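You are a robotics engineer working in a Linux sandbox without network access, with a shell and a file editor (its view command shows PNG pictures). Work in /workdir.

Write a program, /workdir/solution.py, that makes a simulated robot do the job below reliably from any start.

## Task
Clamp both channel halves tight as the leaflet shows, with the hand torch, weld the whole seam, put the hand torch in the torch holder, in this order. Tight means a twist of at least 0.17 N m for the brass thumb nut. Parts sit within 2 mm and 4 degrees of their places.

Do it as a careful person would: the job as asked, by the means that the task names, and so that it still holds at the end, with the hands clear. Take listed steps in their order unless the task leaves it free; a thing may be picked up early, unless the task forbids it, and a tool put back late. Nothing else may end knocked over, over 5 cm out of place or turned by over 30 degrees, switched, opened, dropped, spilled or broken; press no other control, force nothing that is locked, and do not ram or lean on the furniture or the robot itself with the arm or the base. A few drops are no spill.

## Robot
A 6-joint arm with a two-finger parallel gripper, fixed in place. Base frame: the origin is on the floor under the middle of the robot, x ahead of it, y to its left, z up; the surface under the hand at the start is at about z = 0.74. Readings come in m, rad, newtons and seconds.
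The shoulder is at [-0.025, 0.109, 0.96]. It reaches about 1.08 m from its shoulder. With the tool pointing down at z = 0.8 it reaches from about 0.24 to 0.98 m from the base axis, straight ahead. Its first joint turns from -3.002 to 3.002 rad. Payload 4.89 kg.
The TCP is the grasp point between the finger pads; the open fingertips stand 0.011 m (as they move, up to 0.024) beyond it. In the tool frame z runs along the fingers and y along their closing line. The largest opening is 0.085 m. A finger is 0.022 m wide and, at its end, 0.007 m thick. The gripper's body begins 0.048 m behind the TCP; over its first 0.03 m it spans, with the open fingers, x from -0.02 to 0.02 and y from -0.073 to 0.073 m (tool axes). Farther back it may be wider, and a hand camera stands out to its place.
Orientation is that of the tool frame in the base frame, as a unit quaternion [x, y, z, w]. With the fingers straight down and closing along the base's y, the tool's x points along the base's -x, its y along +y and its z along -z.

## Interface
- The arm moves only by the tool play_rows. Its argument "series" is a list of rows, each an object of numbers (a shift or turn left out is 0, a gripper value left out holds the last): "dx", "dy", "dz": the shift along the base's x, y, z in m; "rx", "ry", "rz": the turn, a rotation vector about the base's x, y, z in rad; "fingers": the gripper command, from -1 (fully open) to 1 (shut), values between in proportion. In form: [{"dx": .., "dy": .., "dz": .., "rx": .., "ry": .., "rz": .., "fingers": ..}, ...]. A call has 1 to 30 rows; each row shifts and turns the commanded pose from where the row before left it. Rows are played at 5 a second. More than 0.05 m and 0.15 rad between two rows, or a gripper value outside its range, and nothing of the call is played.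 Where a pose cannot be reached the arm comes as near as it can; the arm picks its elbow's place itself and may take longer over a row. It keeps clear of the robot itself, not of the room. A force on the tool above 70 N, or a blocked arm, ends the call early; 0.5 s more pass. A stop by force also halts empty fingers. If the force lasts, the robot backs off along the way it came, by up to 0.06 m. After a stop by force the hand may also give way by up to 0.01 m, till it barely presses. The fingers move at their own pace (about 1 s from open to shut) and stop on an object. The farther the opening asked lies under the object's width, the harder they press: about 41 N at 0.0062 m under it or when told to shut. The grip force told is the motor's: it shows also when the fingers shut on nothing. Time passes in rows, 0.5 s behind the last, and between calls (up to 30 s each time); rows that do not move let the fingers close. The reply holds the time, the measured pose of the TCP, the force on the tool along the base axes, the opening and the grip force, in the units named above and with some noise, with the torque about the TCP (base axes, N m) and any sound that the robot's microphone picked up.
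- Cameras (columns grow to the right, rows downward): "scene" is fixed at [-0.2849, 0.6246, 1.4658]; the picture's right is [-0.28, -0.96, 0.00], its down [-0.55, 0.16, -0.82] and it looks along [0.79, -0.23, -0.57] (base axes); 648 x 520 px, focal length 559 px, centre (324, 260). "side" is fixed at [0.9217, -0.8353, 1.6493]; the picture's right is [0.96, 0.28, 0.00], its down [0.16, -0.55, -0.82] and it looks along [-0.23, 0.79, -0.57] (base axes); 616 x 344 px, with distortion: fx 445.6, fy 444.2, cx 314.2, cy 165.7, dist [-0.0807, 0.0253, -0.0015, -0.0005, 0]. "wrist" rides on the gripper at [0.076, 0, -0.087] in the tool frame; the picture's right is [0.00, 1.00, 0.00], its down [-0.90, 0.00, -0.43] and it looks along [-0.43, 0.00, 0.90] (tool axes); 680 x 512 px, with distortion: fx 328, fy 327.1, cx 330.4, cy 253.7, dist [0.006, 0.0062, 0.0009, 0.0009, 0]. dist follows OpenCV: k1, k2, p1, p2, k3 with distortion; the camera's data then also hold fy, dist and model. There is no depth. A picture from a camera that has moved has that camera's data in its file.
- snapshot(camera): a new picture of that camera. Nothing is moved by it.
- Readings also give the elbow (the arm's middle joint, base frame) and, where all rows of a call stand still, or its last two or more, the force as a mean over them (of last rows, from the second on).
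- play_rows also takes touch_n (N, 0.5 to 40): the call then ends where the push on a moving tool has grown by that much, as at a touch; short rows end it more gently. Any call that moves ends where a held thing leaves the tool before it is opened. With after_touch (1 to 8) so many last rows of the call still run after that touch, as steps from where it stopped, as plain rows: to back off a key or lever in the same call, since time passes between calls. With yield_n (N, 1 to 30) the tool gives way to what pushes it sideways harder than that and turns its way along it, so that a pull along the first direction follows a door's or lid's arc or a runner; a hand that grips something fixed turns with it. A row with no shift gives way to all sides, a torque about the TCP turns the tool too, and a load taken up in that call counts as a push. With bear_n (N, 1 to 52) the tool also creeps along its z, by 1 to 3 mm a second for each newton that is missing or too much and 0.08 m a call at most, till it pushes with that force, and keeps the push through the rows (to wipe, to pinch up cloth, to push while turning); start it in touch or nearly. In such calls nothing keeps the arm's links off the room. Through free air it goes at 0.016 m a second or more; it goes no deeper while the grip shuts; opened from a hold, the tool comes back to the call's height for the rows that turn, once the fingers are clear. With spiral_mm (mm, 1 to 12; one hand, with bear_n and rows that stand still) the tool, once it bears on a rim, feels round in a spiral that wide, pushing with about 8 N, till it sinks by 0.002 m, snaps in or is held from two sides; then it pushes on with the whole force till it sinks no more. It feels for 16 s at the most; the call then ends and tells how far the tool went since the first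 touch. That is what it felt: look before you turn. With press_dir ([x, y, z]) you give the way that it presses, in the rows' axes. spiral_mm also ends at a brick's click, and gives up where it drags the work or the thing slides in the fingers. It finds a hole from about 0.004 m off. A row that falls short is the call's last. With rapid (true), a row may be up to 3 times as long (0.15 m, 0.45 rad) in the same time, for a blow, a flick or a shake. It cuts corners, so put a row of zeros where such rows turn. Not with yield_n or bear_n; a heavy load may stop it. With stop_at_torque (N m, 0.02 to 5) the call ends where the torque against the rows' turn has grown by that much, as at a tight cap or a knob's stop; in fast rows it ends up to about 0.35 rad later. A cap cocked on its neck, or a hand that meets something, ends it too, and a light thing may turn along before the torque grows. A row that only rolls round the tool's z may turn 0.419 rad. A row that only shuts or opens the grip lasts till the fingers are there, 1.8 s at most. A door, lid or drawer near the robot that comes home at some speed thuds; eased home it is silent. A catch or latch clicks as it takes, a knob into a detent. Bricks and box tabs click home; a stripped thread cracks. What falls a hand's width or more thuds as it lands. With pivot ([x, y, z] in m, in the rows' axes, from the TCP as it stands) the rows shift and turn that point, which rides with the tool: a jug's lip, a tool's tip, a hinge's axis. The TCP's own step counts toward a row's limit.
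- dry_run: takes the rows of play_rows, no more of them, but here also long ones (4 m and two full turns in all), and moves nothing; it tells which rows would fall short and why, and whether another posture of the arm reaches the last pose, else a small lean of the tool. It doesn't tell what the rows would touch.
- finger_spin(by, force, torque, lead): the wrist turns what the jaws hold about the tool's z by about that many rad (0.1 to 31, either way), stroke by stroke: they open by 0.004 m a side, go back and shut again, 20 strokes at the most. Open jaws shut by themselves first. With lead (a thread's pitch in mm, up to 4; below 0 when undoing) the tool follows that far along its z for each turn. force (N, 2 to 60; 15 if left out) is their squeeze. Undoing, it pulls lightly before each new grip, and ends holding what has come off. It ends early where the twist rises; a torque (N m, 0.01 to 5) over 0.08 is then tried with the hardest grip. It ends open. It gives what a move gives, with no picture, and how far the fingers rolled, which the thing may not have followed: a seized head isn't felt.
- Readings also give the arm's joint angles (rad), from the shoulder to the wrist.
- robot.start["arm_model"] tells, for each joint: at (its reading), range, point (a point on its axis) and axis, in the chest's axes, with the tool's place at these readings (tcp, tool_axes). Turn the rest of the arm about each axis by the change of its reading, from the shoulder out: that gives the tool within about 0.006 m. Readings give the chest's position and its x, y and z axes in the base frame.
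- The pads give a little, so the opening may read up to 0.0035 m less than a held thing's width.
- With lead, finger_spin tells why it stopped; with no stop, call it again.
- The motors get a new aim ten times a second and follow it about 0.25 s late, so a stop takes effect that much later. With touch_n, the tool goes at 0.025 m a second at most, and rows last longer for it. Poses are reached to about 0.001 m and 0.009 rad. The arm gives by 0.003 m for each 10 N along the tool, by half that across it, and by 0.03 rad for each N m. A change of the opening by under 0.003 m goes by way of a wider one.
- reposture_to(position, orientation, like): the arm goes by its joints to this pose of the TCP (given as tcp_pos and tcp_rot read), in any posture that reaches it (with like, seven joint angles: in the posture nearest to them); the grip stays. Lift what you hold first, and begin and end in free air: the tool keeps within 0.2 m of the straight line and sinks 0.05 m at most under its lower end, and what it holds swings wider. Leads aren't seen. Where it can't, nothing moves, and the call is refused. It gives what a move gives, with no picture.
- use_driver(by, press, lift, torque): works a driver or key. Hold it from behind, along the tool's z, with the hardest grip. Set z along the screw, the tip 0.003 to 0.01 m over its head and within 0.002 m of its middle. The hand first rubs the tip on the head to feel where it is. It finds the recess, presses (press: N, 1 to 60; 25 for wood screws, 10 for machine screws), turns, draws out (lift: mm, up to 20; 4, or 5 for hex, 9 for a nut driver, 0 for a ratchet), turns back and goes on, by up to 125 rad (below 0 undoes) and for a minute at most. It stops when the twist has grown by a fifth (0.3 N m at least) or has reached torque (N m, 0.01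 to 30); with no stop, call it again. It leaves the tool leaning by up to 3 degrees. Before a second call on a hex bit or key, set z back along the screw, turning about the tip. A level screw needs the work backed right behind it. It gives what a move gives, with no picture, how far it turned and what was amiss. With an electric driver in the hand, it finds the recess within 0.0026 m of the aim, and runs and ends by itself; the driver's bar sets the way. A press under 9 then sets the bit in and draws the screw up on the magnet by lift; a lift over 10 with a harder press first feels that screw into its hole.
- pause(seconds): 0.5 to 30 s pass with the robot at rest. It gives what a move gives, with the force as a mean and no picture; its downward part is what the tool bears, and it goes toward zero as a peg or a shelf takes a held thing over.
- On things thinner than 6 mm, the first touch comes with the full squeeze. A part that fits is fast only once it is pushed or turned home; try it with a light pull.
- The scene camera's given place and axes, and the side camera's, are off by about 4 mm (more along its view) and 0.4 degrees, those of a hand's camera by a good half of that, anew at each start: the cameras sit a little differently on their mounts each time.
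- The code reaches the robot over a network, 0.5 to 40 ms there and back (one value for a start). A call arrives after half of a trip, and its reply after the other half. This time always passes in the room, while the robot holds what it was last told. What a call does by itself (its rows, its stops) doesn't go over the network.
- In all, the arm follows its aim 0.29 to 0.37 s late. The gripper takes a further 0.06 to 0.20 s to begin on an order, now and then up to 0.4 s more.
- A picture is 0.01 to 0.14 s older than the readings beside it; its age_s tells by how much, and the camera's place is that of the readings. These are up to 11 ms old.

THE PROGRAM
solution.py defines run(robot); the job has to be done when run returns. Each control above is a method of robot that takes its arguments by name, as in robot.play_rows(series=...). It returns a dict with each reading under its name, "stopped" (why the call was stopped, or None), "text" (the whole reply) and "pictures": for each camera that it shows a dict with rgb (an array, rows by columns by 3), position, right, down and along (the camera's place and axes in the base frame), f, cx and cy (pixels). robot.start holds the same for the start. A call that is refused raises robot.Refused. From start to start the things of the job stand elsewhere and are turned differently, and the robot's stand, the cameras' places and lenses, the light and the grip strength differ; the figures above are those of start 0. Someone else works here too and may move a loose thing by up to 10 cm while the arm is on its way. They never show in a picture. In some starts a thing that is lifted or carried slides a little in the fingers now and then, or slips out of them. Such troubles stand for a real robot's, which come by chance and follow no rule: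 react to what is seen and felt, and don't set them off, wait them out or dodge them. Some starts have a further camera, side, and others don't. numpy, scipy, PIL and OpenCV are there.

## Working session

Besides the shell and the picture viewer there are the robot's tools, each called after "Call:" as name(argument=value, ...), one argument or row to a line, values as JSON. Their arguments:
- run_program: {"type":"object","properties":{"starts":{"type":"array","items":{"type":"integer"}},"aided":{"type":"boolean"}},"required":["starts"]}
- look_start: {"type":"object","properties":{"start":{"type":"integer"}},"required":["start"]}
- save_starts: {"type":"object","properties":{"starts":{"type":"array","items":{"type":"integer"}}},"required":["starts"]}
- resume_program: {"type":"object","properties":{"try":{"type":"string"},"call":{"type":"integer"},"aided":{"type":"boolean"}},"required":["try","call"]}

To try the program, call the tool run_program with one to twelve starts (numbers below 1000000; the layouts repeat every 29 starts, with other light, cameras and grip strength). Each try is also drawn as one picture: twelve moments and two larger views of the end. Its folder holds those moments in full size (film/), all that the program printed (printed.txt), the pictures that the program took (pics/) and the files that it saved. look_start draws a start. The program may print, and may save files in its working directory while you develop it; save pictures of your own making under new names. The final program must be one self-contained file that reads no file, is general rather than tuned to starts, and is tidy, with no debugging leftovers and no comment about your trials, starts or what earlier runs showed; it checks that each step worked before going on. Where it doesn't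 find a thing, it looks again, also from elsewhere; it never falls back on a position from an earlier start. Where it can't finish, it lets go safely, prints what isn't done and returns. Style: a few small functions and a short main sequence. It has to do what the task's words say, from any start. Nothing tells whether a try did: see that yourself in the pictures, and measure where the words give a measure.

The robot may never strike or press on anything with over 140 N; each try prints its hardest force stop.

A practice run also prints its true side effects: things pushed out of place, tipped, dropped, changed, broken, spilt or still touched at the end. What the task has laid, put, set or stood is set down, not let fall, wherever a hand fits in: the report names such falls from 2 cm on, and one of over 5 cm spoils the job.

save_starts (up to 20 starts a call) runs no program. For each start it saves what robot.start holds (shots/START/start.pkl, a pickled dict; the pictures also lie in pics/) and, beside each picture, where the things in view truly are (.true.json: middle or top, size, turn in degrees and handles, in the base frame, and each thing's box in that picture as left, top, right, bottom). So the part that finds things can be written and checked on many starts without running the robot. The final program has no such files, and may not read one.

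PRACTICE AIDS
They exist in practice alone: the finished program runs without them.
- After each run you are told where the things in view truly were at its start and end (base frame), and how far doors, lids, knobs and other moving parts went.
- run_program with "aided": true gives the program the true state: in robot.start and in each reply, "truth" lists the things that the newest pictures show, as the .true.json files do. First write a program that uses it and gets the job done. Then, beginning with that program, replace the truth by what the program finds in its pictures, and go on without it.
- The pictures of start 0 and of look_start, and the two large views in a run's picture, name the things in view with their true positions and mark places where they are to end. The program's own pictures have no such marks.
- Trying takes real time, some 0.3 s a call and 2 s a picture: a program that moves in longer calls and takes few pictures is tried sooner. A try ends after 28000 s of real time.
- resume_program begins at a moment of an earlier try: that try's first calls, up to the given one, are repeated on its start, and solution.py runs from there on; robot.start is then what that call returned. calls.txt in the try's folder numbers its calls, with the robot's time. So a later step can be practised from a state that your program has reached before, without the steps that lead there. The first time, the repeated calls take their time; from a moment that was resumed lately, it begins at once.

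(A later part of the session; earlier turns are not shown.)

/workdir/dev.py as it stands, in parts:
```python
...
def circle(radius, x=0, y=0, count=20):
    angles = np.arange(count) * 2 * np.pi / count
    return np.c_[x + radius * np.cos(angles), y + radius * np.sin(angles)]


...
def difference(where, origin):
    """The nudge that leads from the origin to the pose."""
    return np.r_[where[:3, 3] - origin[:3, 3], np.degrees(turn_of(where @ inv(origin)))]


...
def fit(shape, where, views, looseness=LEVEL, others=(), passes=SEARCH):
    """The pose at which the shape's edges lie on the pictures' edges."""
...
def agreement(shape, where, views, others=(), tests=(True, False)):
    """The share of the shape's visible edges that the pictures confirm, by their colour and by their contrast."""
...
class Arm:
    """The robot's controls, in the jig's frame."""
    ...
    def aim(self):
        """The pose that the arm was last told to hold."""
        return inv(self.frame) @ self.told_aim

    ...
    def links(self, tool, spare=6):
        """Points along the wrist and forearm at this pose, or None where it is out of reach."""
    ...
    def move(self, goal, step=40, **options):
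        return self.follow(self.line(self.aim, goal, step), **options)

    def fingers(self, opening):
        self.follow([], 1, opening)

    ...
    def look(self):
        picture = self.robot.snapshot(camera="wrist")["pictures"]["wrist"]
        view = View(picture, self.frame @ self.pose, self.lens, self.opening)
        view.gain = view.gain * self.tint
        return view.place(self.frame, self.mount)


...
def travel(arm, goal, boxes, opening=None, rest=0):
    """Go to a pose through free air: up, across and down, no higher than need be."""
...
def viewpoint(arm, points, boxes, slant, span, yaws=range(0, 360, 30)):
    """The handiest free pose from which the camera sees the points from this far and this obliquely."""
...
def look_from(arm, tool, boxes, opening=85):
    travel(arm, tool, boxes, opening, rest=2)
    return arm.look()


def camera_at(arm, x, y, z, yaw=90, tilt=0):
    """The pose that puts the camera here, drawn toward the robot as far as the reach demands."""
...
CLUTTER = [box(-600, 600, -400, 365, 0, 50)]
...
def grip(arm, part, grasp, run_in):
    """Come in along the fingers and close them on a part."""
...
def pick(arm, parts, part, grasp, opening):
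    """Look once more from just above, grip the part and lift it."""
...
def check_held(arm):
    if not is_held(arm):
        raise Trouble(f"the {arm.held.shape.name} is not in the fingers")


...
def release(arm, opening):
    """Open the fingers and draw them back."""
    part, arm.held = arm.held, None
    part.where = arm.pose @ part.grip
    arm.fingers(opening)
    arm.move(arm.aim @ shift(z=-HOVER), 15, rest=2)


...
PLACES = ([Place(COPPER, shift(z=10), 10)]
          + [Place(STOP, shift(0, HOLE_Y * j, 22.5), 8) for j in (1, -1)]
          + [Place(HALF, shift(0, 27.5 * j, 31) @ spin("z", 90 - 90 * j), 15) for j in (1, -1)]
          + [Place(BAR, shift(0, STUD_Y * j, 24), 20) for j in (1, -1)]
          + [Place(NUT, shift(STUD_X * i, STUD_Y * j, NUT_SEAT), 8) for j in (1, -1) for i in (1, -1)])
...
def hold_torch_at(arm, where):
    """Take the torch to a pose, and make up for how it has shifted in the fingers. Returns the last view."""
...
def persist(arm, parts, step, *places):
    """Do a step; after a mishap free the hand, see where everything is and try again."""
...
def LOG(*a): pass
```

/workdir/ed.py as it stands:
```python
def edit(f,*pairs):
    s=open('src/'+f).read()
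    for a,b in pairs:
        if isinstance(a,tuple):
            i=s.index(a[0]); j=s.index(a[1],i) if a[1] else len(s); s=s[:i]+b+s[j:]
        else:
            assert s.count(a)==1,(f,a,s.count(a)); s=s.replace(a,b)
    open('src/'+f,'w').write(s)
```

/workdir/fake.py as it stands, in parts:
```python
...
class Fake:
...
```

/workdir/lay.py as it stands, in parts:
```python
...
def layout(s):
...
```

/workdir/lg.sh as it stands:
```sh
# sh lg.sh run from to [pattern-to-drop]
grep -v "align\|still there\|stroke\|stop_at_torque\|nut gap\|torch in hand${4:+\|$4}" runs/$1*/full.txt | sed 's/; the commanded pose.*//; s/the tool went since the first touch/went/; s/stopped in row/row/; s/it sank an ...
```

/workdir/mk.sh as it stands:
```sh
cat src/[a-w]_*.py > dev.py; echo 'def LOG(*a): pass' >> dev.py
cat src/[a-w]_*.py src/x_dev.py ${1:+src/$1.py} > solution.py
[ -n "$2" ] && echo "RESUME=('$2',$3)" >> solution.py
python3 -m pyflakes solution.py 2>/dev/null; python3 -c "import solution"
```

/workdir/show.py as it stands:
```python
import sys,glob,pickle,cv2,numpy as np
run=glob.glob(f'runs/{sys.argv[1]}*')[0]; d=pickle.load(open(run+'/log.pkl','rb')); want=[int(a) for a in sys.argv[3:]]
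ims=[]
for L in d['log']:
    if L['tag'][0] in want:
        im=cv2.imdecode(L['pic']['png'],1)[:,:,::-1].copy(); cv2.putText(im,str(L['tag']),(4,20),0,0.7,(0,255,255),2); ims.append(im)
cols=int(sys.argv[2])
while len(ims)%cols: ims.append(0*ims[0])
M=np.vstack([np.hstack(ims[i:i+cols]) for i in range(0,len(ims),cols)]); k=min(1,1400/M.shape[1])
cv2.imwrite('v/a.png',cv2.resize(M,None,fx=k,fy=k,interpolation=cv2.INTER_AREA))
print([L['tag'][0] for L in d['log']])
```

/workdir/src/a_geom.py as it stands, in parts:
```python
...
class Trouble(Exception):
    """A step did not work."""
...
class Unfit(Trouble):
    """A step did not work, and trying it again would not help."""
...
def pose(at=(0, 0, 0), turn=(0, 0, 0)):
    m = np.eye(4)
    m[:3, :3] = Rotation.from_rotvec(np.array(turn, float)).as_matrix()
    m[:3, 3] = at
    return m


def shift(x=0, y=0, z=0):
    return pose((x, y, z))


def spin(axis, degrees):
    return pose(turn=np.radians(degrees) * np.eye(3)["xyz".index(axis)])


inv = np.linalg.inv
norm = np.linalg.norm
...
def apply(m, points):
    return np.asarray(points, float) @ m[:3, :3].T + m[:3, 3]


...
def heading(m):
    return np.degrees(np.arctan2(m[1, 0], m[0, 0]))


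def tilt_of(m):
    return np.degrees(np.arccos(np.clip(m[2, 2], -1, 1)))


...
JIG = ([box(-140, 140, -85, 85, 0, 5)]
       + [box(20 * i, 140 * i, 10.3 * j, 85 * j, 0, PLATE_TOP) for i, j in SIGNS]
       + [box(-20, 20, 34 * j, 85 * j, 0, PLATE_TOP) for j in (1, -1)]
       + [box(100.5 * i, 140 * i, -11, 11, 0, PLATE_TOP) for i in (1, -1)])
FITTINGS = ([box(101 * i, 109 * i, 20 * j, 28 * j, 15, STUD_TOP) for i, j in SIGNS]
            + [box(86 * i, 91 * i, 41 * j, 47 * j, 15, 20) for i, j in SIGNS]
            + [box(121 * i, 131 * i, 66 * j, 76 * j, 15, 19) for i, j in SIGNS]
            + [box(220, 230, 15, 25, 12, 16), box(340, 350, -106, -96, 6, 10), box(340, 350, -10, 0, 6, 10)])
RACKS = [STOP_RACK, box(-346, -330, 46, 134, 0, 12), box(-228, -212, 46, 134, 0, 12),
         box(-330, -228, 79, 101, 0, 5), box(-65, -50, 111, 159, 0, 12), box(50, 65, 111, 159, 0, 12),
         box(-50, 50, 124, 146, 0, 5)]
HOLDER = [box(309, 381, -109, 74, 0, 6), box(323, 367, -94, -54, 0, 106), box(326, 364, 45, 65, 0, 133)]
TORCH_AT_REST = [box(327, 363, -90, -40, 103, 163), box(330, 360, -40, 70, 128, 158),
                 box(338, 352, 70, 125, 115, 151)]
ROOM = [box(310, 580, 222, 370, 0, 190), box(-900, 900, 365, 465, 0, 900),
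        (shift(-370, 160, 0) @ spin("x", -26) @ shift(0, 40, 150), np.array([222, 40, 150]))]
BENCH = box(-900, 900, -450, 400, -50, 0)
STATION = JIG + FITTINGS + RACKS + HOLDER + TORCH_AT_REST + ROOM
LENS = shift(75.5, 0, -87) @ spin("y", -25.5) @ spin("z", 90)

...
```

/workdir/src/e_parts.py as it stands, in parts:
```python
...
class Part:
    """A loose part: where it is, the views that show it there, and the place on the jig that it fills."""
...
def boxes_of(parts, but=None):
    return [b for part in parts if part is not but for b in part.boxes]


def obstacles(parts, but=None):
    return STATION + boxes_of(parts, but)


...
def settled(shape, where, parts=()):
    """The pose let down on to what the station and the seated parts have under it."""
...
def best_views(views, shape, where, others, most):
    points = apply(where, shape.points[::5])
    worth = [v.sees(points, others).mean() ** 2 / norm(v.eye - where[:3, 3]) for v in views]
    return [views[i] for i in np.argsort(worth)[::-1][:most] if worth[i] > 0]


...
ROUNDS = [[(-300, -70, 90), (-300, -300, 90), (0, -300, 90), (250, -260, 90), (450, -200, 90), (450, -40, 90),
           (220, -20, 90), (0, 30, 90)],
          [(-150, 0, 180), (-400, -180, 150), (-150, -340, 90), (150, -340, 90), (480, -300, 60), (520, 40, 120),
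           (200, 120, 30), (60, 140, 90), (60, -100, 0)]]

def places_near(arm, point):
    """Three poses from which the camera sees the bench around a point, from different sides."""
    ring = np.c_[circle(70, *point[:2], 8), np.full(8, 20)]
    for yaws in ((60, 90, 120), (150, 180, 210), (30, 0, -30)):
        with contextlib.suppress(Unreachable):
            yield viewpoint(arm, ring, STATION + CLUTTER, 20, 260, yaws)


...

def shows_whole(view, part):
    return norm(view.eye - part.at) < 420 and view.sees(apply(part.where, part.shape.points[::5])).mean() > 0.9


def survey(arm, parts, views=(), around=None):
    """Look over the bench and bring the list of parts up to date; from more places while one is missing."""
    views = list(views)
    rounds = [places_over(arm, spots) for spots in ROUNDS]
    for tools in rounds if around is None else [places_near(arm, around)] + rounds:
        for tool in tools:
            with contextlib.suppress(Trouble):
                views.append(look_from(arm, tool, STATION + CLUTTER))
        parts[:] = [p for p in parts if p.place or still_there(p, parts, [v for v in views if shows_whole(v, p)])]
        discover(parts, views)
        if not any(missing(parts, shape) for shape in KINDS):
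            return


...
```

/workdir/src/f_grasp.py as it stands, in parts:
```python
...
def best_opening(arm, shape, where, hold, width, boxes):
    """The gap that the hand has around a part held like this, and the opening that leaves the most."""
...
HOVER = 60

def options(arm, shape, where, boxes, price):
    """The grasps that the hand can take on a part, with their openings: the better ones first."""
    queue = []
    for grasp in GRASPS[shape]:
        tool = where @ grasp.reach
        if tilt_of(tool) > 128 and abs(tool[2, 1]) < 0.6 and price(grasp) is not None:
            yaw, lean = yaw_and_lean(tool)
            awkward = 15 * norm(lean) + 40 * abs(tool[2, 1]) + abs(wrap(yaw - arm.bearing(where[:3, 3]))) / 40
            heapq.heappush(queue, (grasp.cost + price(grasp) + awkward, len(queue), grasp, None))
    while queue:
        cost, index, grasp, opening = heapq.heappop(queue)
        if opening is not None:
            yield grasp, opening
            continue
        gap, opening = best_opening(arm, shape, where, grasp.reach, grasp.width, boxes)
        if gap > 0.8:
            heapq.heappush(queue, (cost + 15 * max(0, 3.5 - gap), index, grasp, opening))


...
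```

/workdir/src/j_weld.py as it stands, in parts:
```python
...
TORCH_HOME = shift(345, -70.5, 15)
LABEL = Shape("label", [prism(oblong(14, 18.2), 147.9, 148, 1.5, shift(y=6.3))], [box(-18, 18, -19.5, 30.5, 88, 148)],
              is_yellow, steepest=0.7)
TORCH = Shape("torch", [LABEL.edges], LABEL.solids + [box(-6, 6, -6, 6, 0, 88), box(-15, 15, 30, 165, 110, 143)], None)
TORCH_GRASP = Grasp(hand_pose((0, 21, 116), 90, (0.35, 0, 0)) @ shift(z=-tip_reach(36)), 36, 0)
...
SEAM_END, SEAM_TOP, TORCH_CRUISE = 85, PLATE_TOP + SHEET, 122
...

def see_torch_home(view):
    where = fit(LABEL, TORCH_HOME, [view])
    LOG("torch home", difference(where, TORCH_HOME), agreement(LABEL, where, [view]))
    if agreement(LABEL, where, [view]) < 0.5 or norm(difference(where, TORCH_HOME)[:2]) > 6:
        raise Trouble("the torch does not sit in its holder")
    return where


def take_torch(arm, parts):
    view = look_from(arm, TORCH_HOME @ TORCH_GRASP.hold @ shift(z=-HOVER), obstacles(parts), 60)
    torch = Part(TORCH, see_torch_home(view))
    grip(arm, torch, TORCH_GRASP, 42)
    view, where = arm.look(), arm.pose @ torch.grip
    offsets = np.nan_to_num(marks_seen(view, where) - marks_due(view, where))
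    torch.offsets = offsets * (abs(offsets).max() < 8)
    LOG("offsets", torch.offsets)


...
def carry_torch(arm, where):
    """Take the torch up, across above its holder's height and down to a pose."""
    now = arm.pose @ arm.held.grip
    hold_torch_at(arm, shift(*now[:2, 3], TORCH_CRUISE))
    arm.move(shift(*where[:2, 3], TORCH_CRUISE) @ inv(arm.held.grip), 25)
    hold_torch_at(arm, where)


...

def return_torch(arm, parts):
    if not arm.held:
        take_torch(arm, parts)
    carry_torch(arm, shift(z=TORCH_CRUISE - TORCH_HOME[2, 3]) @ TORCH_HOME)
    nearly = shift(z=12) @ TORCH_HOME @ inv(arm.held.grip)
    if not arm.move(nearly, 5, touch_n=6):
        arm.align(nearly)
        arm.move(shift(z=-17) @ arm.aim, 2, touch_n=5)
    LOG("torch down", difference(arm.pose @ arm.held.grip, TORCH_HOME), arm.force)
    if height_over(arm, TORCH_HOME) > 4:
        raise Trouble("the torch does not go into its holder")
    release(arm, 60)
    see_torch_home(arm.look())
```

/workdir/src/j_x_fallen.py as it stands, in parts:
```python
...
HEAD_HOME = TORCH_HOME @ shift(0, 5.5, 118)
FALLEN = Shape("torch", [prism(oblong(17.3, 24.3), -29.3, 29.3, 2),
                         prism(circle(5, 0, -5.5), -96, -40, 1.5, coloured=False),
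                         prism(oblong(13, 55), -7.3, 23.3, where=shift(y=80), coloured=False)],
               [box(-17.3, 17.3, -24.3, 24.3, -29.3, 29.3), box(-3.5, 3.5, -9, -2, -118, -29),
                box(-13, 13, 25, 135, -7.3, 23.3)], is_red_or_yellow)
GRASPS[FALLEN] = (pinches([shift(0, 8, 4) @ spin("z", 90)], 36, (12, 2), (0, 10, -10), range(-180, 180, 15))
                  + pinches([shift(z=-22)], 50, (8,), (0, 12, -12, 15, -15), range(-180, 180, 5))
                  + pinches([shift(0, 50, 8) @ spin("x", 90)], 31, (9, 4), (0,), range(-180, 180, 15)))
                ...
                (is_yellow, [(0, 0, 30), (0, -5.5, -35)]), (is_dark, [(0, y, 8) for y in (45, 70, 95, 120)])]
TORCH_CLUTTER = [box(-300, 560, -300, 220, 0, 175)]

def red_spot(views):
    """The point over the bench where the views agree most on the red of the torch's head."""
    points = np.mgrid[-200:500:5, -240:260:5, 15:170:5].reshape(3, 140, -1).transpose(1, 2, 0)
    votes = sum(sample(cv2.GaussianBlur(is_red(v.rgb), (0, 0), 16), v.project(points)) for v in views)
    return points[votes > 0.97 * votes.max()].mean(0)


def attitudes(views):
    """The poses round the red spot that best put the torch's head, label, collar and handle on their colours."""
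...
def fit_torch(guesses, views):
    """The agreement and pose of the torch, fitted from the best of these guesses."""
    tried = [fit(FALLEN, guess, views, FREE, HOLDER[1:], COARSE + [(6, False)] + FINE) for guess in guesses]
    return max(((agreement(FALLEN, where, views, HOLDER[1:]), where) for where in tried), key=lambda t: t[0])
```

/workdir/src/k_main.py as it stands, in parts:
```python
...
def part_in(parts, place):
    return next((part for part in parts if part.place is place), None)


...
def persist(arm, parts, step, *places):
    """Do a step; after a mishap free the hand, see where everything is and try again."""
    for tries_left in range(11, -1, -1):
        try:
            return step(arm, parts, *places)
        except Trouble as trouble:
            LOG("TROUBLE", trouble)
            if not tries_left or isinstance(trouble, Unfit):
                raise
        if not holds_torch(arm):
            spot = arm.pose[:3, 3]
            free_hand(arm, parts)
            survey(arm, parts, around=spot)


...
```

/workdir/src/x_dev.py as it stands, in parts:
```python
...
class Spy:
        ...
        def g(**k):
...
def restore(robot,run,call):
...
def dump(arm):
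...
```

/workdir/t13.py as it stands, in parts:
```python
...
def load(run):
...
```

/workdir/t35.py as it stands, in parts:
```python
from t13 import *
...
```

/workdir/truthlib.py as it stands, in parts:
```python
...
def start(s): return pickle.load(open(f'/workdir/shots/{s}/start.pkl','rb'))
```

```bash
cd /workdir && cat >> src/j_x_fallen.py <<'EOF'


def find_torch(arm):
    """Look over the jig and the holder for the torch, then at it from three sides."""
    boxes = STATION + TORCH_CLUTTER
    views = looks(arm, places_over(arm, [(330, -90, 90), (170, -90, 90), (0, -90, 90), (100, 60, 180)]), boxes)
    views += looks(arm, places_near(arm, red_spot(views), boxes), boxes)
    views = best_views(views, FALLEN, shift(*red_spot(views)), HOLDER[1:], 4)
    _, where = fit_torch(attitudes(views), views)
    score, where = fit_torch([where @ pose(turn=turn) for turn in Rotation.create_group("O").as_rotvec()], views)
    LOG("NOTE torch", score, where[:3, 3], heading(where), tilt_of(where), apply(where, [0, 66, -44]))
    if score < 0.55:
        raise Trouble("the torch is not in sight")
    return Part(FALLEN, where)


def torch_plan(arm, where, goals, boxes):
    """A grasp that suits both the torch where it lies and a goal, with that goal and the openings; or None."""
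    def price(grasp):
        tool = goal @ grasp.hold
        return 180 - tilt_of(tool) if is_handy(tool) and arm.links(shift(z=HOLE_DEPTH) @ tool) is not None else None

    for goal in goals:
        for grasp, opening in itertools.islice(options(arm, FALLEN, where, boxes, price), 12):
            gap, wide = best_opening(arm, FALLEN, goal, grasp.hold, grasp.width, boxes)
            if gap > 0.5:
                return grasp, opening, goal, wide
    return None


def rescue_torch(arm, parts):
    """Take a fallen torch back to its holder; where no grasp allows that, to a better place on the bench."""
    torch = find_torch(arm)
    parts = parts + [torch]
    boxes = obstacles(parts, torch)
    homes = [shift(z=lift) @ HEAD_HOME @ spin("y", lean) for lift, lean in ((8, 0), (27, 0), (27, -8))]
    spots = (settled(FALLEN, shift(x, -190) @ spin("z", yaw) @ spin("y", roll))
             for x, yaw, roll in itertools.product((150, 0), (0, 40, -40), (90, -90)))
    spots = (spot for spot in spots if torch_plan(arm, spot, homes, boxes))
    plan = torch_plan(arm, torch.where, itertools.chain(homes, spots), boxes)
    if not plan:
        raise Unfit("the torch cannot be gripped where it lies")
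    grasp, opening, goal, wide = plan
    LOG("NOTE plan", grasp.width, grasp.cost, opening, wide, goal[:3, 3], tilt_of(goal), tilt_of(torch.where @ grasp.hold), tilt_of(goal @ grasp.hold))
    pick(arm, parts, torch, grasp, opening)
    above = shift(z=HEAD_HOME[2, 3] + HOLE_DEPTH - goal[2, 3] if tilt_of(goal) < 45 else 20) @ goal
    travel(arm, above @ inv(torch.grip), boxes, rest=2)
    check_held(arm)
    score, found = fit_torch([arm.pose @ torch.grip @ spin("y", a) for a in (0, 10, -10, 20, -20)], [arm.look()])
    LOG("NOTE in hand", score, difference(found, arm.pose @ torch.grip))
    if score > 0.5:
        torch.grip = inv(arm.pose) @ found
    arm.move(above @ inv(torch.grip), 10, rest=1)
    arm.move(shift(z=-3) @ goal @ inv(torch.grip), 5, touch_n=6)
    LOG("NOTE down", difference(arm.pose @ torch.grip, goal), arm.force)
    release(arm, wide)
EOF
cat > /tmp/e.py <<'EOF'
from ed import edit
edit('j_x_fallen.py',('TORCH_CLUTTER = ','HOLE_DEPTH = 103\nTORCH_CLUTTER = '))
edit('f_grasp.py',
('''        if tilt_of(tool) > 128 and abs(tool[2, 1]) < 0.6 and price(grasp) is not None:
''','''        if is_handy(tool) and price(grasp) is not None:
'''),
('''def options(arm''','''def is_handy(tool):
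    return tilt_of(tool) > 128 and abs(tool[2, 1]) < 0.6


def options(arm'''))
edit('e_parts.py',
('''    return STATION + boxes_of(parts, but)
''','''    torch_has_fallen = any(part.shape is FALLEN for part in parts)
    return (FURNITURE if torch_has_fallen else STATION) + boxes_of(parts, but)
'''),
(('def places_near','def shows_whole'),'''def places_near(arm, point, boxes):
    """Three poses from which the camera sees what lies around a point, from different sides."""
    ring = np.c_[circle(70, *point[:2], 8), np.full(8, point[2])]
    for yaws in ((60, 90, 120), (150, 180, 210), (30, 0, -30)):
        with contextlib.suppress(Unreachable):
            yield viewpoint(arm, ring, boxes, 20, 260, yaws)


def places_over(arm, spots):
    for x, y, yaw in spots:
        with contextlib.suppress(Unreachable):
            yield camera_at(arm, x, y, 350, yaw)


def looks(arm, tools, boxes):
    """The views from those of the poses that the hand can get to."""
    views = []
    for tool in tools:
        with contextlib.suppress(Trouble):
            views.append(look_from(arm, tool, boxes))
    return views


'''),
('''    views = list(views)
    rounds = [places_over(arm, spots) for spots in ROUNDS]
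    for tools in rounds if around is None else [places_near(arm, around)] + rounds:
        for tool in tools:
            with contextlib.suppress(Trouble):
                views.append(look_from(arm, tool, STATION + CLUTTER))
''','''    views, boxes = list(views), STATION + CLUTTER
    rounds = [places_over(arm, spots) for spots in ROUNDS]
    for tools in rounds if around is None else [places_near(arm, (*around[:2], 20), boxes)] + rounds:
        views += looks(arm, tools, boxes)
'''))
edit('a_geom.py',('''STATION = JIG + FITTINGS + RACKS + HOLDER + TORCH_AT_REST + ROOM
''','''FURNITURE = JIG + FITTINGS + RACKS + HOLDER + ROOM
STATION = FURNITURE + TORCH_AT_REST
'''))
edit('j_weld.py',
(('def see_torch_home','    grip(arm, torch'),'''def torch_at_home(view):
    """The torch's pose if the view shows it in its holder, or None."""
    where = fit(LABEL, TORCH_HOME, [view])
    LOG("torch home", difference(where, TORCH_HOME), agreement(LABEL, where, [view]))
    return where if agreement(LABEL, where, [view]) > 0.5 and norm(difference(where, TORCH_HOME)[:2]) < 6 else None


def look_at_holder(arm, parts):
    """The torch's pose in its holder; one that has slipped out is fetched back first."""
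    above = TORCH_HOME @ TORCH_GRASP.hold @ shift(z=-HOVER)
    for _ in range(4):
        where = torch_at_home(look_from(arm, above, obstacles(parts), 60))
        if where is not None:
            return where
        rescue_torch(arm, parts)
    raise Unfit("the torch does not stay in its holder")


def take_torch(arm, parts):
    torch = Part(TORCH, look_at_holder(arm, parts))
'''),
(('def return_torch','    carry_torch(arm, shift(z=TORCH_CRUISE'),'''def return_torch(arm, parts):
    if not arm.held:
        take_torch(arm, parts)
'''),
('''    see_torch_home(arm.look())
''','''    if torch_at_home(arm.look()) is None:
        raise Trouble("the torch does not sit in its holder")
'''))
edit('k_main.py',('''            survey(arm, parts, around=spot)
''','''            if not all(part_in(parts, place) for place in PLACES):
                survey(arm, parts, around=spot)
'''))
EOF
PYTHONPATH=. python3 /tmp/e.py; sh mk.sh; cat > t36.py <<'EOF'
from fake import *
def one(s):
    r=Fake(start(s)); arm=Arm(r); F,o=layout(s); arm.frame=F
    parts=[Part(p.shape,p.where) for p in PLACES]
    for p,q in zip(parts,PLACES): p.place=q
    out=[]; t0=time.time()
    def log(*a):
        if a[0]=='NOTE plan': out.append(f'{a[1]}/{a[2]:.0f} z{a[5][2]:.0f} t{a[6]:.0f} {180-a[7]:.0f}>{180-a[8]:.0f}')
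    D.LOG=log; Arm.look=lambda self:None; D.still_there=lambda *a:True; D.is_held=lambda a:True; D.fit_torch=lambda g,v:(1,g[0])
    Arm.opening=property(lambda a:max(a.robot.w,a.held.grasp.width if a.held else 0))
    res=[]
    for w in (shift(188,29,31)@spin('z',-65)@spin('y',90),shift(188,29,31)@spin('z',-65)@spin('y',-90),shift(250,-60,31)@spin('z',10)@spin('y',90),shift(250,-60,31)@spin('z',10)@spin('y',-90),shift(305.7,25.7,148)@spin('z',-22)@spin('x',-11.5)):
        out.clear()
        for k in range(3):
            torch=Part(FALLEN,w); D.find_torch=lambda arm:torch
            arm.held=None; arm.move(camera_at(arm,200,-90,400))
            try: rescue_torch(arm,parts)
            except Trouble as e: out.append(str(e)); break
            w=torch.where
            if w[2,3]>100: break
        res.append(' , '.join(out))
    return f'{s} {time.time()-t0:.0f}s '+' | '.join(res)
if __name__=='__main__':
    from multiprocessing import Pool
    for x in Pool(2).imap(one,[int(a) for a in sys.argv[1:]] or range(29)): print(x,flush=True)
EOF
timeout 550 python3 t36.py 0 4 8 15 17 26
```

```text
0 7s 50/15 z160 t0 50>40 | the torch cannot be gripped where it lies | 50/0 z17 t90 0>0 , 50/15 z160 t0 50>40 | the torch cannot be gripped where it lies | 36/0 z141 t0 11>0
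4 5s 50/15 z160 t0 50>40 | the torch cannot be gripped where it lies | 50/0 z17 t90 0>0 , 50/15 z160 t0 50>40 | the torch cannot be gripped where it lies | 36/0 z141 t0 3>15
8 3s 50/15 z160 t0 50>40 | 50/0 z28 t90 0>0 , 50/15 z160 t8 50>32 | 31/0 z17 t90 0>0 , 50/15 z160 t0 50>40 | 50/15 z160 t8 50>32 | 36/0 z141 t0 3>15
15 3s 50/15 z160 t0 50>40 | 50/15 z160 t0 50>40 | 31/0 z17 t90 0>0 , 50/15 z160 t0 50>40 | 50/15 z160 t0 50>40 | 36/0 z141 t0 11>0
17 3s 50/15 z160 t0 50>40 | 50/15 z160 t0 50>40 | 31/0 z17 t90 0>0 , 50/15 z160 t0 50>40 | 50/15 z160 t0 50>40 | 36/0 z141 t0 11>0
26 6s 50/15 z160 t0 50>40 | the torch cannot be gripped where it lies | 31/0 z17 t90 0>0 , 50/15 z160 t0 50>40 | the torch cannot be gripped where it lies | 36/0 z141 t0 3>15
```

```bash
cd /workdir && cat > /tmp/e.py <<'EOF'
from ed import edit
edit('f_grasp.py',('if is_handy(tool) and','if is_handy(shape, tool) and'),
('''def is_handy(tool):
    return tilt_of(tool) > 128 and''','''def is_handy(shape, tool):
    return tilt_of(tool) > (118 if shape is FALLEN else 128) and'''))
edit('j_x_fallen.py',('''        return 180 - tilt_of(tool) if is_handy(tool) and arm.links(shift(z=HOLE_DEPTH) @ tool) is not None else None
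''','''        if is_handy(FALLEN, tool) and arm.links(shift(z=75) @ tool) is not None:
            return 0.3 * (180 - tilt_of(tool))
        return None
'''),
('(0, 12, -12, 15, -15)','(0, 12, -12, 15, -15, 18, -18)'))
EOF
PYTHONPATH=. python3 /tmp/e.py; sh mk.sh; timeout 570 python3 t36.py
```

```text
0 6s 50/12 z160 t0 40>50 | 31/0 z28 t90 0>0 , 50/18 z160 t0 60>30 | 50/0 z17 t90 0>0 , 50/12 z160 t0 40>50 | 50/18 z160 t0 60>30 | 36/0 z141 t0 11>0
1 6s 50/12 z160 t0 40>50 | 31/0 z28 t90 0>0 , 50/18 z160 t0 60>30 | 50/0 z17 t90 0>0 , 50/12 z160 t0 40>50 | 50/18 z160 t0 60>30 | 36/0 z141 t0 11>0
2 5s 50/12 z160 t0 40>50 | 50/18 z160 t0 55>35 | 50/0 z17 t90 0>0 , 50/12 z160 t0 40>50 | 50/18 z160 t0 55>35 | 36/0 z141 t0 11>0
3 5s 50/12 z160 t0 40>50 | 50/15 z160 t0 50>40 | 31/0 z17 t90 0>0 , 50/12 z160 t0 40>50 | 50/15 z160 t0 50>40 | 36/0 z141 t0 11>0
4 10s 50/12 z160 t0 40>50 | the torch cannot be gripped where it lies | 50/0 z17 t90 0>0 , 50/12 z160 t0 40>50 | the torch cannot be gripped where it lies | 36/0 z141 t0 3>15
5 7s 50/12 z160 t0 40>50 | 50/0 z28 t90 0>0 , 50/18 z160 t0 55>35 | 31/0 z17 t90 0>0 , 50/12 z160 t0 40>50 | 50/18 z160 t0 55>35 | 36/0 z141 t0 3>15
6 5s 50/12 z160 t0 40>50 | 50/12 z160 t0 40>50 | 31/0 z17 t90 0>0 , 50/12 z160 t0 40>50 | 50/12 z160 t0 40>50 | 36/0 z141 t0 11>0
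7 5s 50/12 z160 t0 40>50 | 50/12 z160 t8 40>42 | 31/0 z17 t90 0>0 , 50/12 z160 t0 40>50 | 50/15 z160 t0 50>40 | 36/0 z141 t0 11>0
8 6s 50/12 z160 t0 40>50 | 50/0 z28 t90 0>0 , 50/18 z160 t0 55>35 | 31/0 z17 t90 0>0 , 50/12 z160 t0 40>50 | 50/18 z160 t0 55>35 | 36/0 z141 t0 3>15
9 5s 50/12 z160 t0 40>50 | 50/12 z160 t0 40>50 | 31/0 z17 t90 0>0 , 50/12 z160 t0 40>50 | 50/12 z160 t0 40>50 | 36/0 z141 t0 11>0
10 6s 50/12 z160 t0 40>50 | 50/12 z160 t8 45>37 | 31/0 z17 t90 0>0 , 50/12 z160 t0 40>50 | 50/18 z160 t0 55>35 | 36/0 z141 t0 11>0
11 5s 50/12 z160 t0 40>50 | 50/0 z28 t90 0>0 , 50/18 z160 t0 60>30 | 31/0 z17 t90 0>0 , 50/12 z160 t0 40>50 | 50/18 z160 t0 60>30 | 36/0 z141 t0 3>15
12 10s 50/12 z160 t0 40>50 | the torch cannot be gripped where it lies | 50/0 z17 t90 0>0 , 50/12 z160 t0 40>50 | the torch cannot be gripped where it lies | 36/0 z141 t0 3>15
13 5s 50/12 z160 t0 40>50 | 50/18 z160 t0 55>35 | 50/0 z17 t90 0>0 , 50/12 z160 t0 40>50 | 50/18 z160 t0 55>35 | 36/0 z141 t0 11>0
14 5s 50/12 z160 t0 40>50 | 50/12 z160 t0 40>50 | 31/0 z17 t90 0>0 , 50/12 z160 t0 40>50 | 50/12 z160 t0 40>50 | 36/0 z141 t0 11>0
15 5s 50/12 z160 t0 40>50 | 50/12 z160 t0 40>50 | 31/0 z17 t90 0>0 , 50/12 z160 t0 40>50 | 50/12 z160 t0 40>50 | 36/0 z141 t0 11>0
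16 5s 50/12 z160 t0 40>50 | 31/0 z28 t90 0>0 , 50/18 z160 t0 60>30 | 31/0 z17 t90 0>0 , 50/12 z160 t0 40>50 | 50/18 z160 t0 60>30 | 36/0 z141 t0 3>15
17 5s 50/12 z160 t0 40>50 | 50/12 z160 t0 40>50 | 31/0 z17 t90 0>0 , 50/12 z160 t0 40>50 | 50/12 z160 t0 40>50 | 36/0 z141 t0 11>0
18 5s 50/12 z160 t0 40>50 | 31/0 z28 t90 0>0 , 50/18 z160 t8 60>22 | 31/0 z17 t90 0>0 , 50/12 z160 t0 40>50 | 50/18 z160 t8 60>22 | 36/0 z141 t0 3>15
19 5s 50/12 z160 t0 40>50 | 31/0 z28 t90 0>0 , 50/18 z160 t8 60>22 | 31/0 z17 t90 0>0 , 50/12 z160 t0 40>50 | 50/18 z160 t8 60>22 | 36/0 z141 t0 3>15
20 5s 50/12 z160 t0 40>50 | 50/15 z160 t0 50>40 | 31/0 z17 t90 0>0 , 50/12 z160 t0 40>50 | 50/15 z160 t0 50>40 | 36/0 z141 t0 11>0
21 5s 50/12 z160 t0 40>50 | 50/12 z160 t8 40>42 | 31/0 z17 t90 0>0 , 50/12 z160 t0 40>50 | 50/15 z160 t0 50>40 | 36/0 z141 t0 11>0
22 7s 50/12 z160 t0 40>50 | 50/0 z28 t90 0>0 , 50/18 z160 t0 55>35 | 31/0 z17 t90 0>0 , 50/12 z160 t0 40>50 | 50/18 z160 t0 55>35 | 36/0 z141 t0 3>15
23 6s 50/12 z160 t0 40>50 | 50/12 z160 t8 40>42 | 31/0 z17 t90 0>0 , 50/12 z160 t0 40>50 | 50/15 z160 t0 50>40 | 36/0 z141 t0 11>0
24 6s 50/12 z160 t0 40>50 | 31/0 z28 t90 0>0 , 50/18 z160 t0 60>30 | 31/0 z17 t90 0>0 , 50/12 z160 t0 40>50 | 50/18 z160 t0 60>30 | 36/0 z141 t0 3>15
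25 6s 50/12 z160 t0 40>50 | 50/15 z160 t0 50>40 | 31/0 z17 t90 0>0 , 50/12 z160 t0 40>50 | 50/15 z160 t0 50>40 | 36/0 z141 t0 11>0
26 11s 50/12 z160 t0 40>50 | the torch cannot be gripped where it lies | 31/0 z17 t90 0>0 , 50/12 z160 t0 40>50 | the torch cannot be gripped where it lies | 36/0 z141 t0 3>15
27 6s 50/12 z160 t0 40>50 | 50/12 z160 t0 40>50 | 31/0 z17 t90 0>0 , 50/12 z160 t0 40>50 | 50/12 z160 t0 40>50 | 36/0 z141 t0 11>0
28 6s 50/12 z160 t0 40>50 | 31/0 z28 t90 0>0 , 50/18 z160 t0 60>30 | 50/0 z17 t90 0>0 , 50/12 z160 t0 40>50 | 50/18 z160 t0 60>30 | 36/0 z141 t0 11>0
```

```bash
cd /workdir && cat > src/y_tmp.py <<'EOF'
RUN,CALL='031_start73',455
DROPS=[0.45,0.2,0.7,1.0]
_LOG=LOG
def LOG(*a):
    _LOG(*a)
    if str(a[0]).startswith('NOTE'): print(FULL[-1][:170])
def truth_torch(arm):
    t=[t for t in arm.robot.snapshot(camera='scene')['truth'] if t['name']=='hand torch']
    if t: LOG('NOTE truth',apply(inv(arm.frame),1000*np.array(t[0]['centre'])),t[0]['tilt'])
def drop(arm,parts,f):
    if not arm.held: take_torch(arm,parts)
    truth_torch(arm)
    now=arm.pose@arm.held.grip
    hold_torch_at(arm,shift(*now[:2,3],TORCH_CRUISE))
    arm.move(shift(*(-f*now[:2,3]))@arm.aim,25)
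    arm.held=None; arm.fingers(46); arm.move(arm.aim@shift(z=-45),10,rest=4); LOG('NOTE dropped',f); truth_torch(arm)
def run(robot):
    robot=Spy(robot); arm,parts=restore(robot,RUN,CALL); arm.told_aim=arm.frame@arm.pose
    try:
        for f in DROPS: persist(arm,parts,drop,f)
        persist(arm,parts,weld); persist(arm,parts,return_torch)
    except Trouble as e: print('END',e)
    finally: dump(arm)
EOF
sh mk.sh y_tmp
```

```text
(no output)
```

Call:
resume_program(
  try="031_start73",
  call=455,
  aided=true,
)

```text
start 73: the program ran to its end; ended at 1498 s after 175 calls; force stops 0; side effects: none; picture: runs/035_start73/film.png
truly, at the start (base frame, m): copper backing bar middle [0.601, 0.53, 0.757], turned -45.0 degrees; side stop middle [0.561, 0.135, 0.751], turned -95.0 degrees; steel channel half middle [0.253, 0.343, 0.756], turned -151.0 degrees; blue hold-down bar middle [0.353, 0.678, 0.758], turned -45.0 degrees; side stop middle [0.603, 0.319, 0.751], turned -132.0 degrees; steel channel half middle [0.291, 0.567, 0.756], turned 121.0 degrees; blue hold-down bar middle [0.39, 0.715, 0.758], turned -45.0 degrees; brass thumb nut middle [0.697, 0.347, 0.761], turned 176.0 degrees; brass thumb nut middle [0.681, 0.267, 0.761], turned 76.0 degrees; brass thumb nut middle [0.806, 0.151, 0.749], turned 112.0 degrees; brass thumb nut middle [0.705, 0.083, 0.749], turned 157.0 degrees; hand torch middle [0.75, 0.192, 0.829], turned -45.0 degrees; seam jig middle [0.506, 0.435, 0.759], turned -45.0 degrees; torch holder top [0.735, 0.177, 0.747], turned -45.0 degrees; hand torch cable middle [0.815, 0.438, 0.773]
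truly, at the end (base frame, m): copper backing bar middle [0.505, 0.435, 0.75], turned -45.0 degrees; side stop middle [0.461, 0.391, 0.758], turned 135.0 degrees; steel channel half middle [0.486, 0.415, 0.771], turned 135.0 degrees; blue hold-down bar middle [0.522, 0.452, 0.764], turned 135.0 degrees; side stop middle [0.55, 0.479, 0.758], turned 135.0 degrees; steel channel half middle [0.526, 0.454, 0.771], turned -45.0 degrees; blue hold-down bar middle [0.489, 0.418, 0.764], turned 135.0 degrees; brass thumb nut middle [0.597, 0.378, 0.779], turned -36.0 degrees; brass thumb nut middle [0.448, 0.526, 0.779], turned -159.0 degrees; brass thumb nut middle [0.563, 0.344, 0.779], turned -127.0 degrees; brass thumb nut middle [0.414, 0.492, 0.779], turned -11.0 degrees; hand torch middle [0.925, 0.115, 0.812], turned 165.0 degrees; seam jig middle [0.506, 0.435, 0.759], turned -45.0 degrees; torch holder top [0.735, 0.177, 0.747], turned -45.0 degrees; hand torch cable middle [0.818, 0.374, 0.789]
[465] NOTE truth [344.56   0.63  89.79] 0
[470] NOTE dropped 0.45
[471] NOTE truth [249.81  -9.11  27.76] 90
[487] NOTE torch 0.48 [280.23 -82.84  37.21] -25.34 73.77 [252.82 -10.31  20.46]
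[487] TROUBLE the torch is not in sight
[505] NOTE torch 0.63 [280.1  -82.86  37.74] -48.64 84.73 [251.14  -9.51  29.2 ]
[505] NOTE plan 50 0 59 66 [ 150.  -190.    17.3] 90.00 173.43 180.00
[507] TROUBLE the torch has moved
[525] NOTE torch 0.64 [280.32 -82.61  35.24] -62.83 86.77 [251.08  -9.21  28.18]
[525] NOTE plan 50 0 59 66 [ 150.  -190.    17.3] 90.00 174.87 180.00
[536] NOTE in hand 0.44 [ 2.61  0.17 -5.61 -0.03 -2.62 -0.03]
[538] NOTE down [ 1.45  0.44 14.07  0.47 -0.18 -0.05] [-0.07 -0.35 -2.6 ]
[556] NOTE torch 0.58 [ 150.43 -189.13   26.13] 176.10 72.82 [ 106.07 -253.72   13.8 ]
[556] NOTE plan 50 12 59 59 [345. -65. 160.] 0.00 157.17 130.00
[568] NOTE in hand 0.48 [-5.08  0.53  1.29 -0.73 18.08  1.48]
[570] NOTE down [ 0.65  1.78 58.7   1.3   0.51 -0.19] [ 0.36  3.18 -5.3 ]
[588] NOTE torch 0.64 [344.2  -81.18 140.96] 153.20 42.99 [334.27 -96.67  63.8 ]
[588] NOTE plan 36 0 52 52 [345. -65. 141.] 0.00 137.01 180.00
[597] NOTE in hand 0.53 [ 0.27  3.62  0.42  1.45 -0.35  0.41]
[599] NOTE down [ 0.59  0.34 72.94  0.01 -0.05  0.24] [-0.07  0.21 -4.2 ]
[617] NOTE torch 0.61 [ 312.07 -168.24   21.89] 86.21 87.61 [ 253.74 -114.94   28.82]
[617] NOTE plan 50 12 59 59 [345. -65. 160.] 0.00 141.75 130.00
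[626] NOTE in hand 0.62 [-13.31   1.82  -0.92  -1.07  -9.92  -2.4 ]
[628] NOTE down [ 0.1  -1.06 58.19  0.42 -0.26  0.02] [ 0.14  0.85 -2.7 ]
[630] TROUBLE the torch does not stay in its holder
END the torch does not stay in its holder
```

```bash
cd /workdir && python3 show.py 035_start73 3 487 507 536 556 568 588 597 617 626; sh lg.sh 035_start73 525 632 | cut -c1-220 | grep -v align
```

```text
[457, 464, 467, 473, 475, 477, 479, 481, 483, 485, 487, 491, 493, 495, 497, 499, 501, 503, 505, 507, 511, 513, 515, 517, 519, 521, 523, 525, 527, 536, 542, 544, 546, 548, 550, 552, 554, 556, 558, 568, 574, 576, 578, 580, 582, 584, 586, 588, 590, 597, 603, 605, 607, 609, 611, 613, 615, 617, 619, 626]
[525] NOTE torch 0.64 [280.32 -82.61 35.24] -62.83 86.77 [251.08 -9.21 28.18]
[525] NOTE plan 50 0 59 66 [ 150. -190. 17.3] 90.00 174.87 180.00
[532] at grasp [ 0.78 -1.07 0.43 0.2 0.12 -0.21] [-1.34 -0.21 1.4 ]
[533] gripped 50.10 [ 0.15 -0.13 0.71]
[534] lifted 50.10 [ 0.07 -0.35 -4.2 ] 33.80
[536] NOTE in hand 0.44 [ 2.61 0.17 -5.61 -0.03 -2.62 -0.03]
[538] > {'touch_n': 6} t 1257.70 F [-0.3, -0.2, -2.6] M [-0.09, 0.06, -0.06] w 0.05 | row 4: touch
[538] NOTE down [ 1.45 0.44 14.07 0.47 -0.18 -0.05] [-0.07 -0.35 -2.6 ]
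[542] torch home [ 0.68 0.4 -0. 0. 0. 2.58] 0.00
[556] NOTE torch 0.58 [ 150.43 -189.13 26.13] 176.10 72.82 [ 106.07 -253.72 13.8 ]
[556] NOTE plan 50 12 59 59 [345. -65. 160.] 0.00 157.17 130.00
[563] at grasp [ 1.31 -0.34 0.46 0.06 -0.08 0. ] [-0.99 0.57 0.4 ]
[564] gripped 50.00 [ 0.13 -0.17 0.84]
[565] lifted 50.00 [ 0.92 -0.35 -5.6 ] 33.60
[568] NOTE in hand 0.48 [-5.08 0.53 1.29 -0.73 18.08 1.48]
[570] > {'touch_n': 6} t 1338.70 F [2.5, 2.0, -5.3] M [0.23, -0.41, -0.36] w 0.05 | row 6: touch
[570] NOTE down [ 0.65 1.78 58.7 1.3 0.51 -0.19] [ 0.36 3.18 -5.3 ]
[574] torch home [-6.73 -6.37 0. -0. 0. -6.53] 0.15
[588] NOTE torch 0.64 [344.2 -81.18 140.96] 153.20 42.99 [334.27 -96.67 63.8 ]
[588] NOTE plan 36 0 52 52 [345. -65. 141.] 0.00 137.01 180.00
[592] at grasp [-0.61 0.81 -0.76 -0.28 0.12 0.16] [0. 0.14 0.1 ]
[593] gripped 35.90 [-0.15 -0.26 -0.06]
[594] lifted 35.90 [-0.07 0.5 -3.8 ] 34.90
[597] NOTE in hand 0.53 [ 0.27 3.62 0.42 1.45 -0.35 0.41]
[599] > {'touch_n': 6} t 1416.80 F [0.1, 0.2, -4.2] M [-0.11, 0.2, 0.09] w 0.04 | row 7: touch
[599] NOTE down [ 0.59 0.34 72.94 0.01 -0.05 0.24] [-0.07 0.21 -4.2 ]
[603] torch home [ 0.13 -0.19 0. -0. 0. 1.29] 0.00
[617] NOTE torch 0.61 [ 312.07 -168.24 21.89] 86.21 87.61 [ 253.74 -114.94 28.82]
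[617] NOTE plan 50 12 59 59 [345. -65. 160.] 0.00 141.75 130.00
[622] at grasp [ 0.63 -1.02 -0.22 -0.03 -0.11 0.02] [ 0.57 0.42 -0.8 ]
[623] gripped 50.40 [-0.21 0.11 0.54]
[624] lifted 50.30 [-7.07 -2.82 -5.9 ] 34.90
[626] NOTE in hand 0.62 [-13.31 1.82 -0.92 -1.07 -9.92 -2.4 ]
[628] > {'touch_n': 6} t 1495.10 F [0.7, 0.5, -2.7] M [-0.06, 0.22, 0.08] w 0.05 | row 6: touch
[628] NOTE down [ 0.1 -1.06 58.19 0.42 -0.26 0.02] [ 0.14 0.85 -2.7 ]
[630] TROUBLE the torch does not stay in its holder
```

View /workdir/v/a.png

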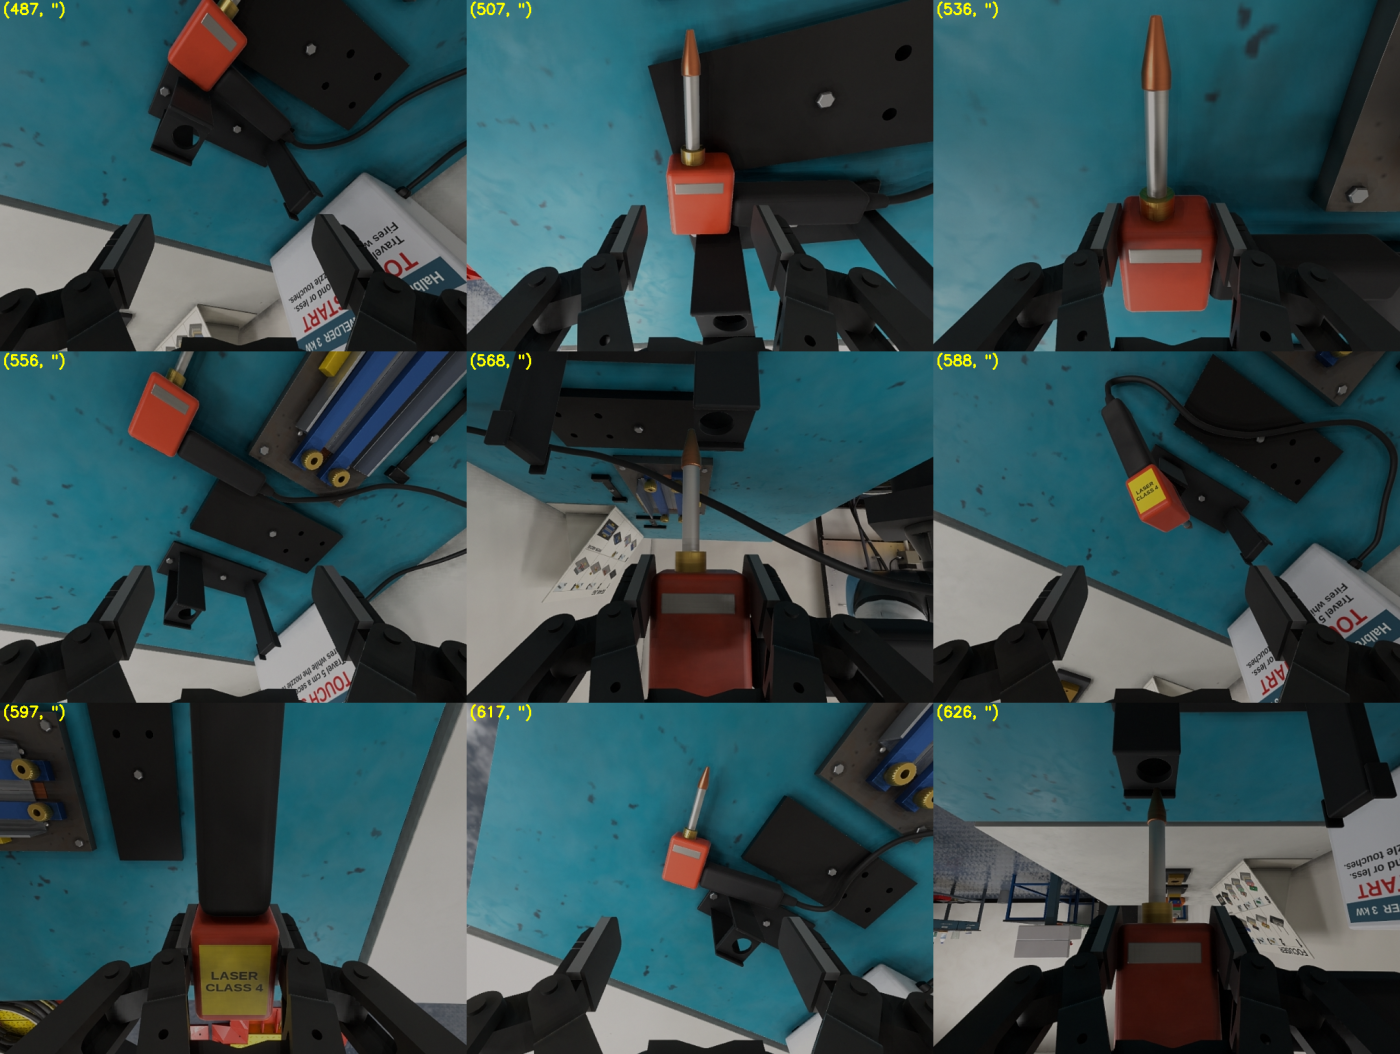

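```bash
cd /workdir && cat > t37.py <<'EOF'
from t35 import *
V=load('035_start73'); ks=list(V)
rows=[]
for end in (487,505,556,588,617):
    i=ks.index(end); cs=ks[i-6:i+1]; vs=[V[c] for c in cs]
    print(cs,red_spot(vs[:4]),red_spot(vs),[v.eye.round() for v in vs[4:]])
    rows.append(np.hstack([cv2.resize(np.clip(255*(v.rgb/200)**0.7,0,255).astype(np.uint8)[...,::-1],None,fx=.33,fy=.33,interpolation=cv2.INTER_AREA) for v in vs]))
cv2.imwrite('v/a.png',np.vstack(rows))
EOF
python3 t37.py
```

```text
[475, 477, 479, 481, 483, 485, 487] [287.941 -80.588  31.471] [285.5 -82.   32. ] [array([ 249., -161.,  275.]), array([ 381., -132.,  320.]), array([ 257., -101.,  285.])]
[493, 495, 497, 499, 501, 503, 505] [287.353 -81.176  33.824] [287.174 -80.87   28.478] [array([ 310., -111.,  290.]), array([322., -99., 288.]), array([ 257., -105.,  287.])]
[544, 546, 548, 550, 552, 554, 556] [ 132.5  -161.25   32.5 ] [ 155.87  -188.913   27.5  ] [array([ 154., -190.,  288.]), array([ 227., -213.,  320.]), array([ 103., -184.,  289.])]
[576, 578, 580, 582, 584, 586, 588] [351.935 -71.935 126.774] [349.118 -70.    137.353] [array([ 402., -149.,  370.]), array([ 431., -114.,  369.]), array([ 275., -120.,  368.])]
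[605, 607, 609, 611, 613, 615, 617] [ 300.  -160.    17.5] [ 312.5 -160.    19. ] [array([ 357., -253.,  309.]), array([ 396., -210.,  306.]), array([ 210., -214.,  307.])]
```

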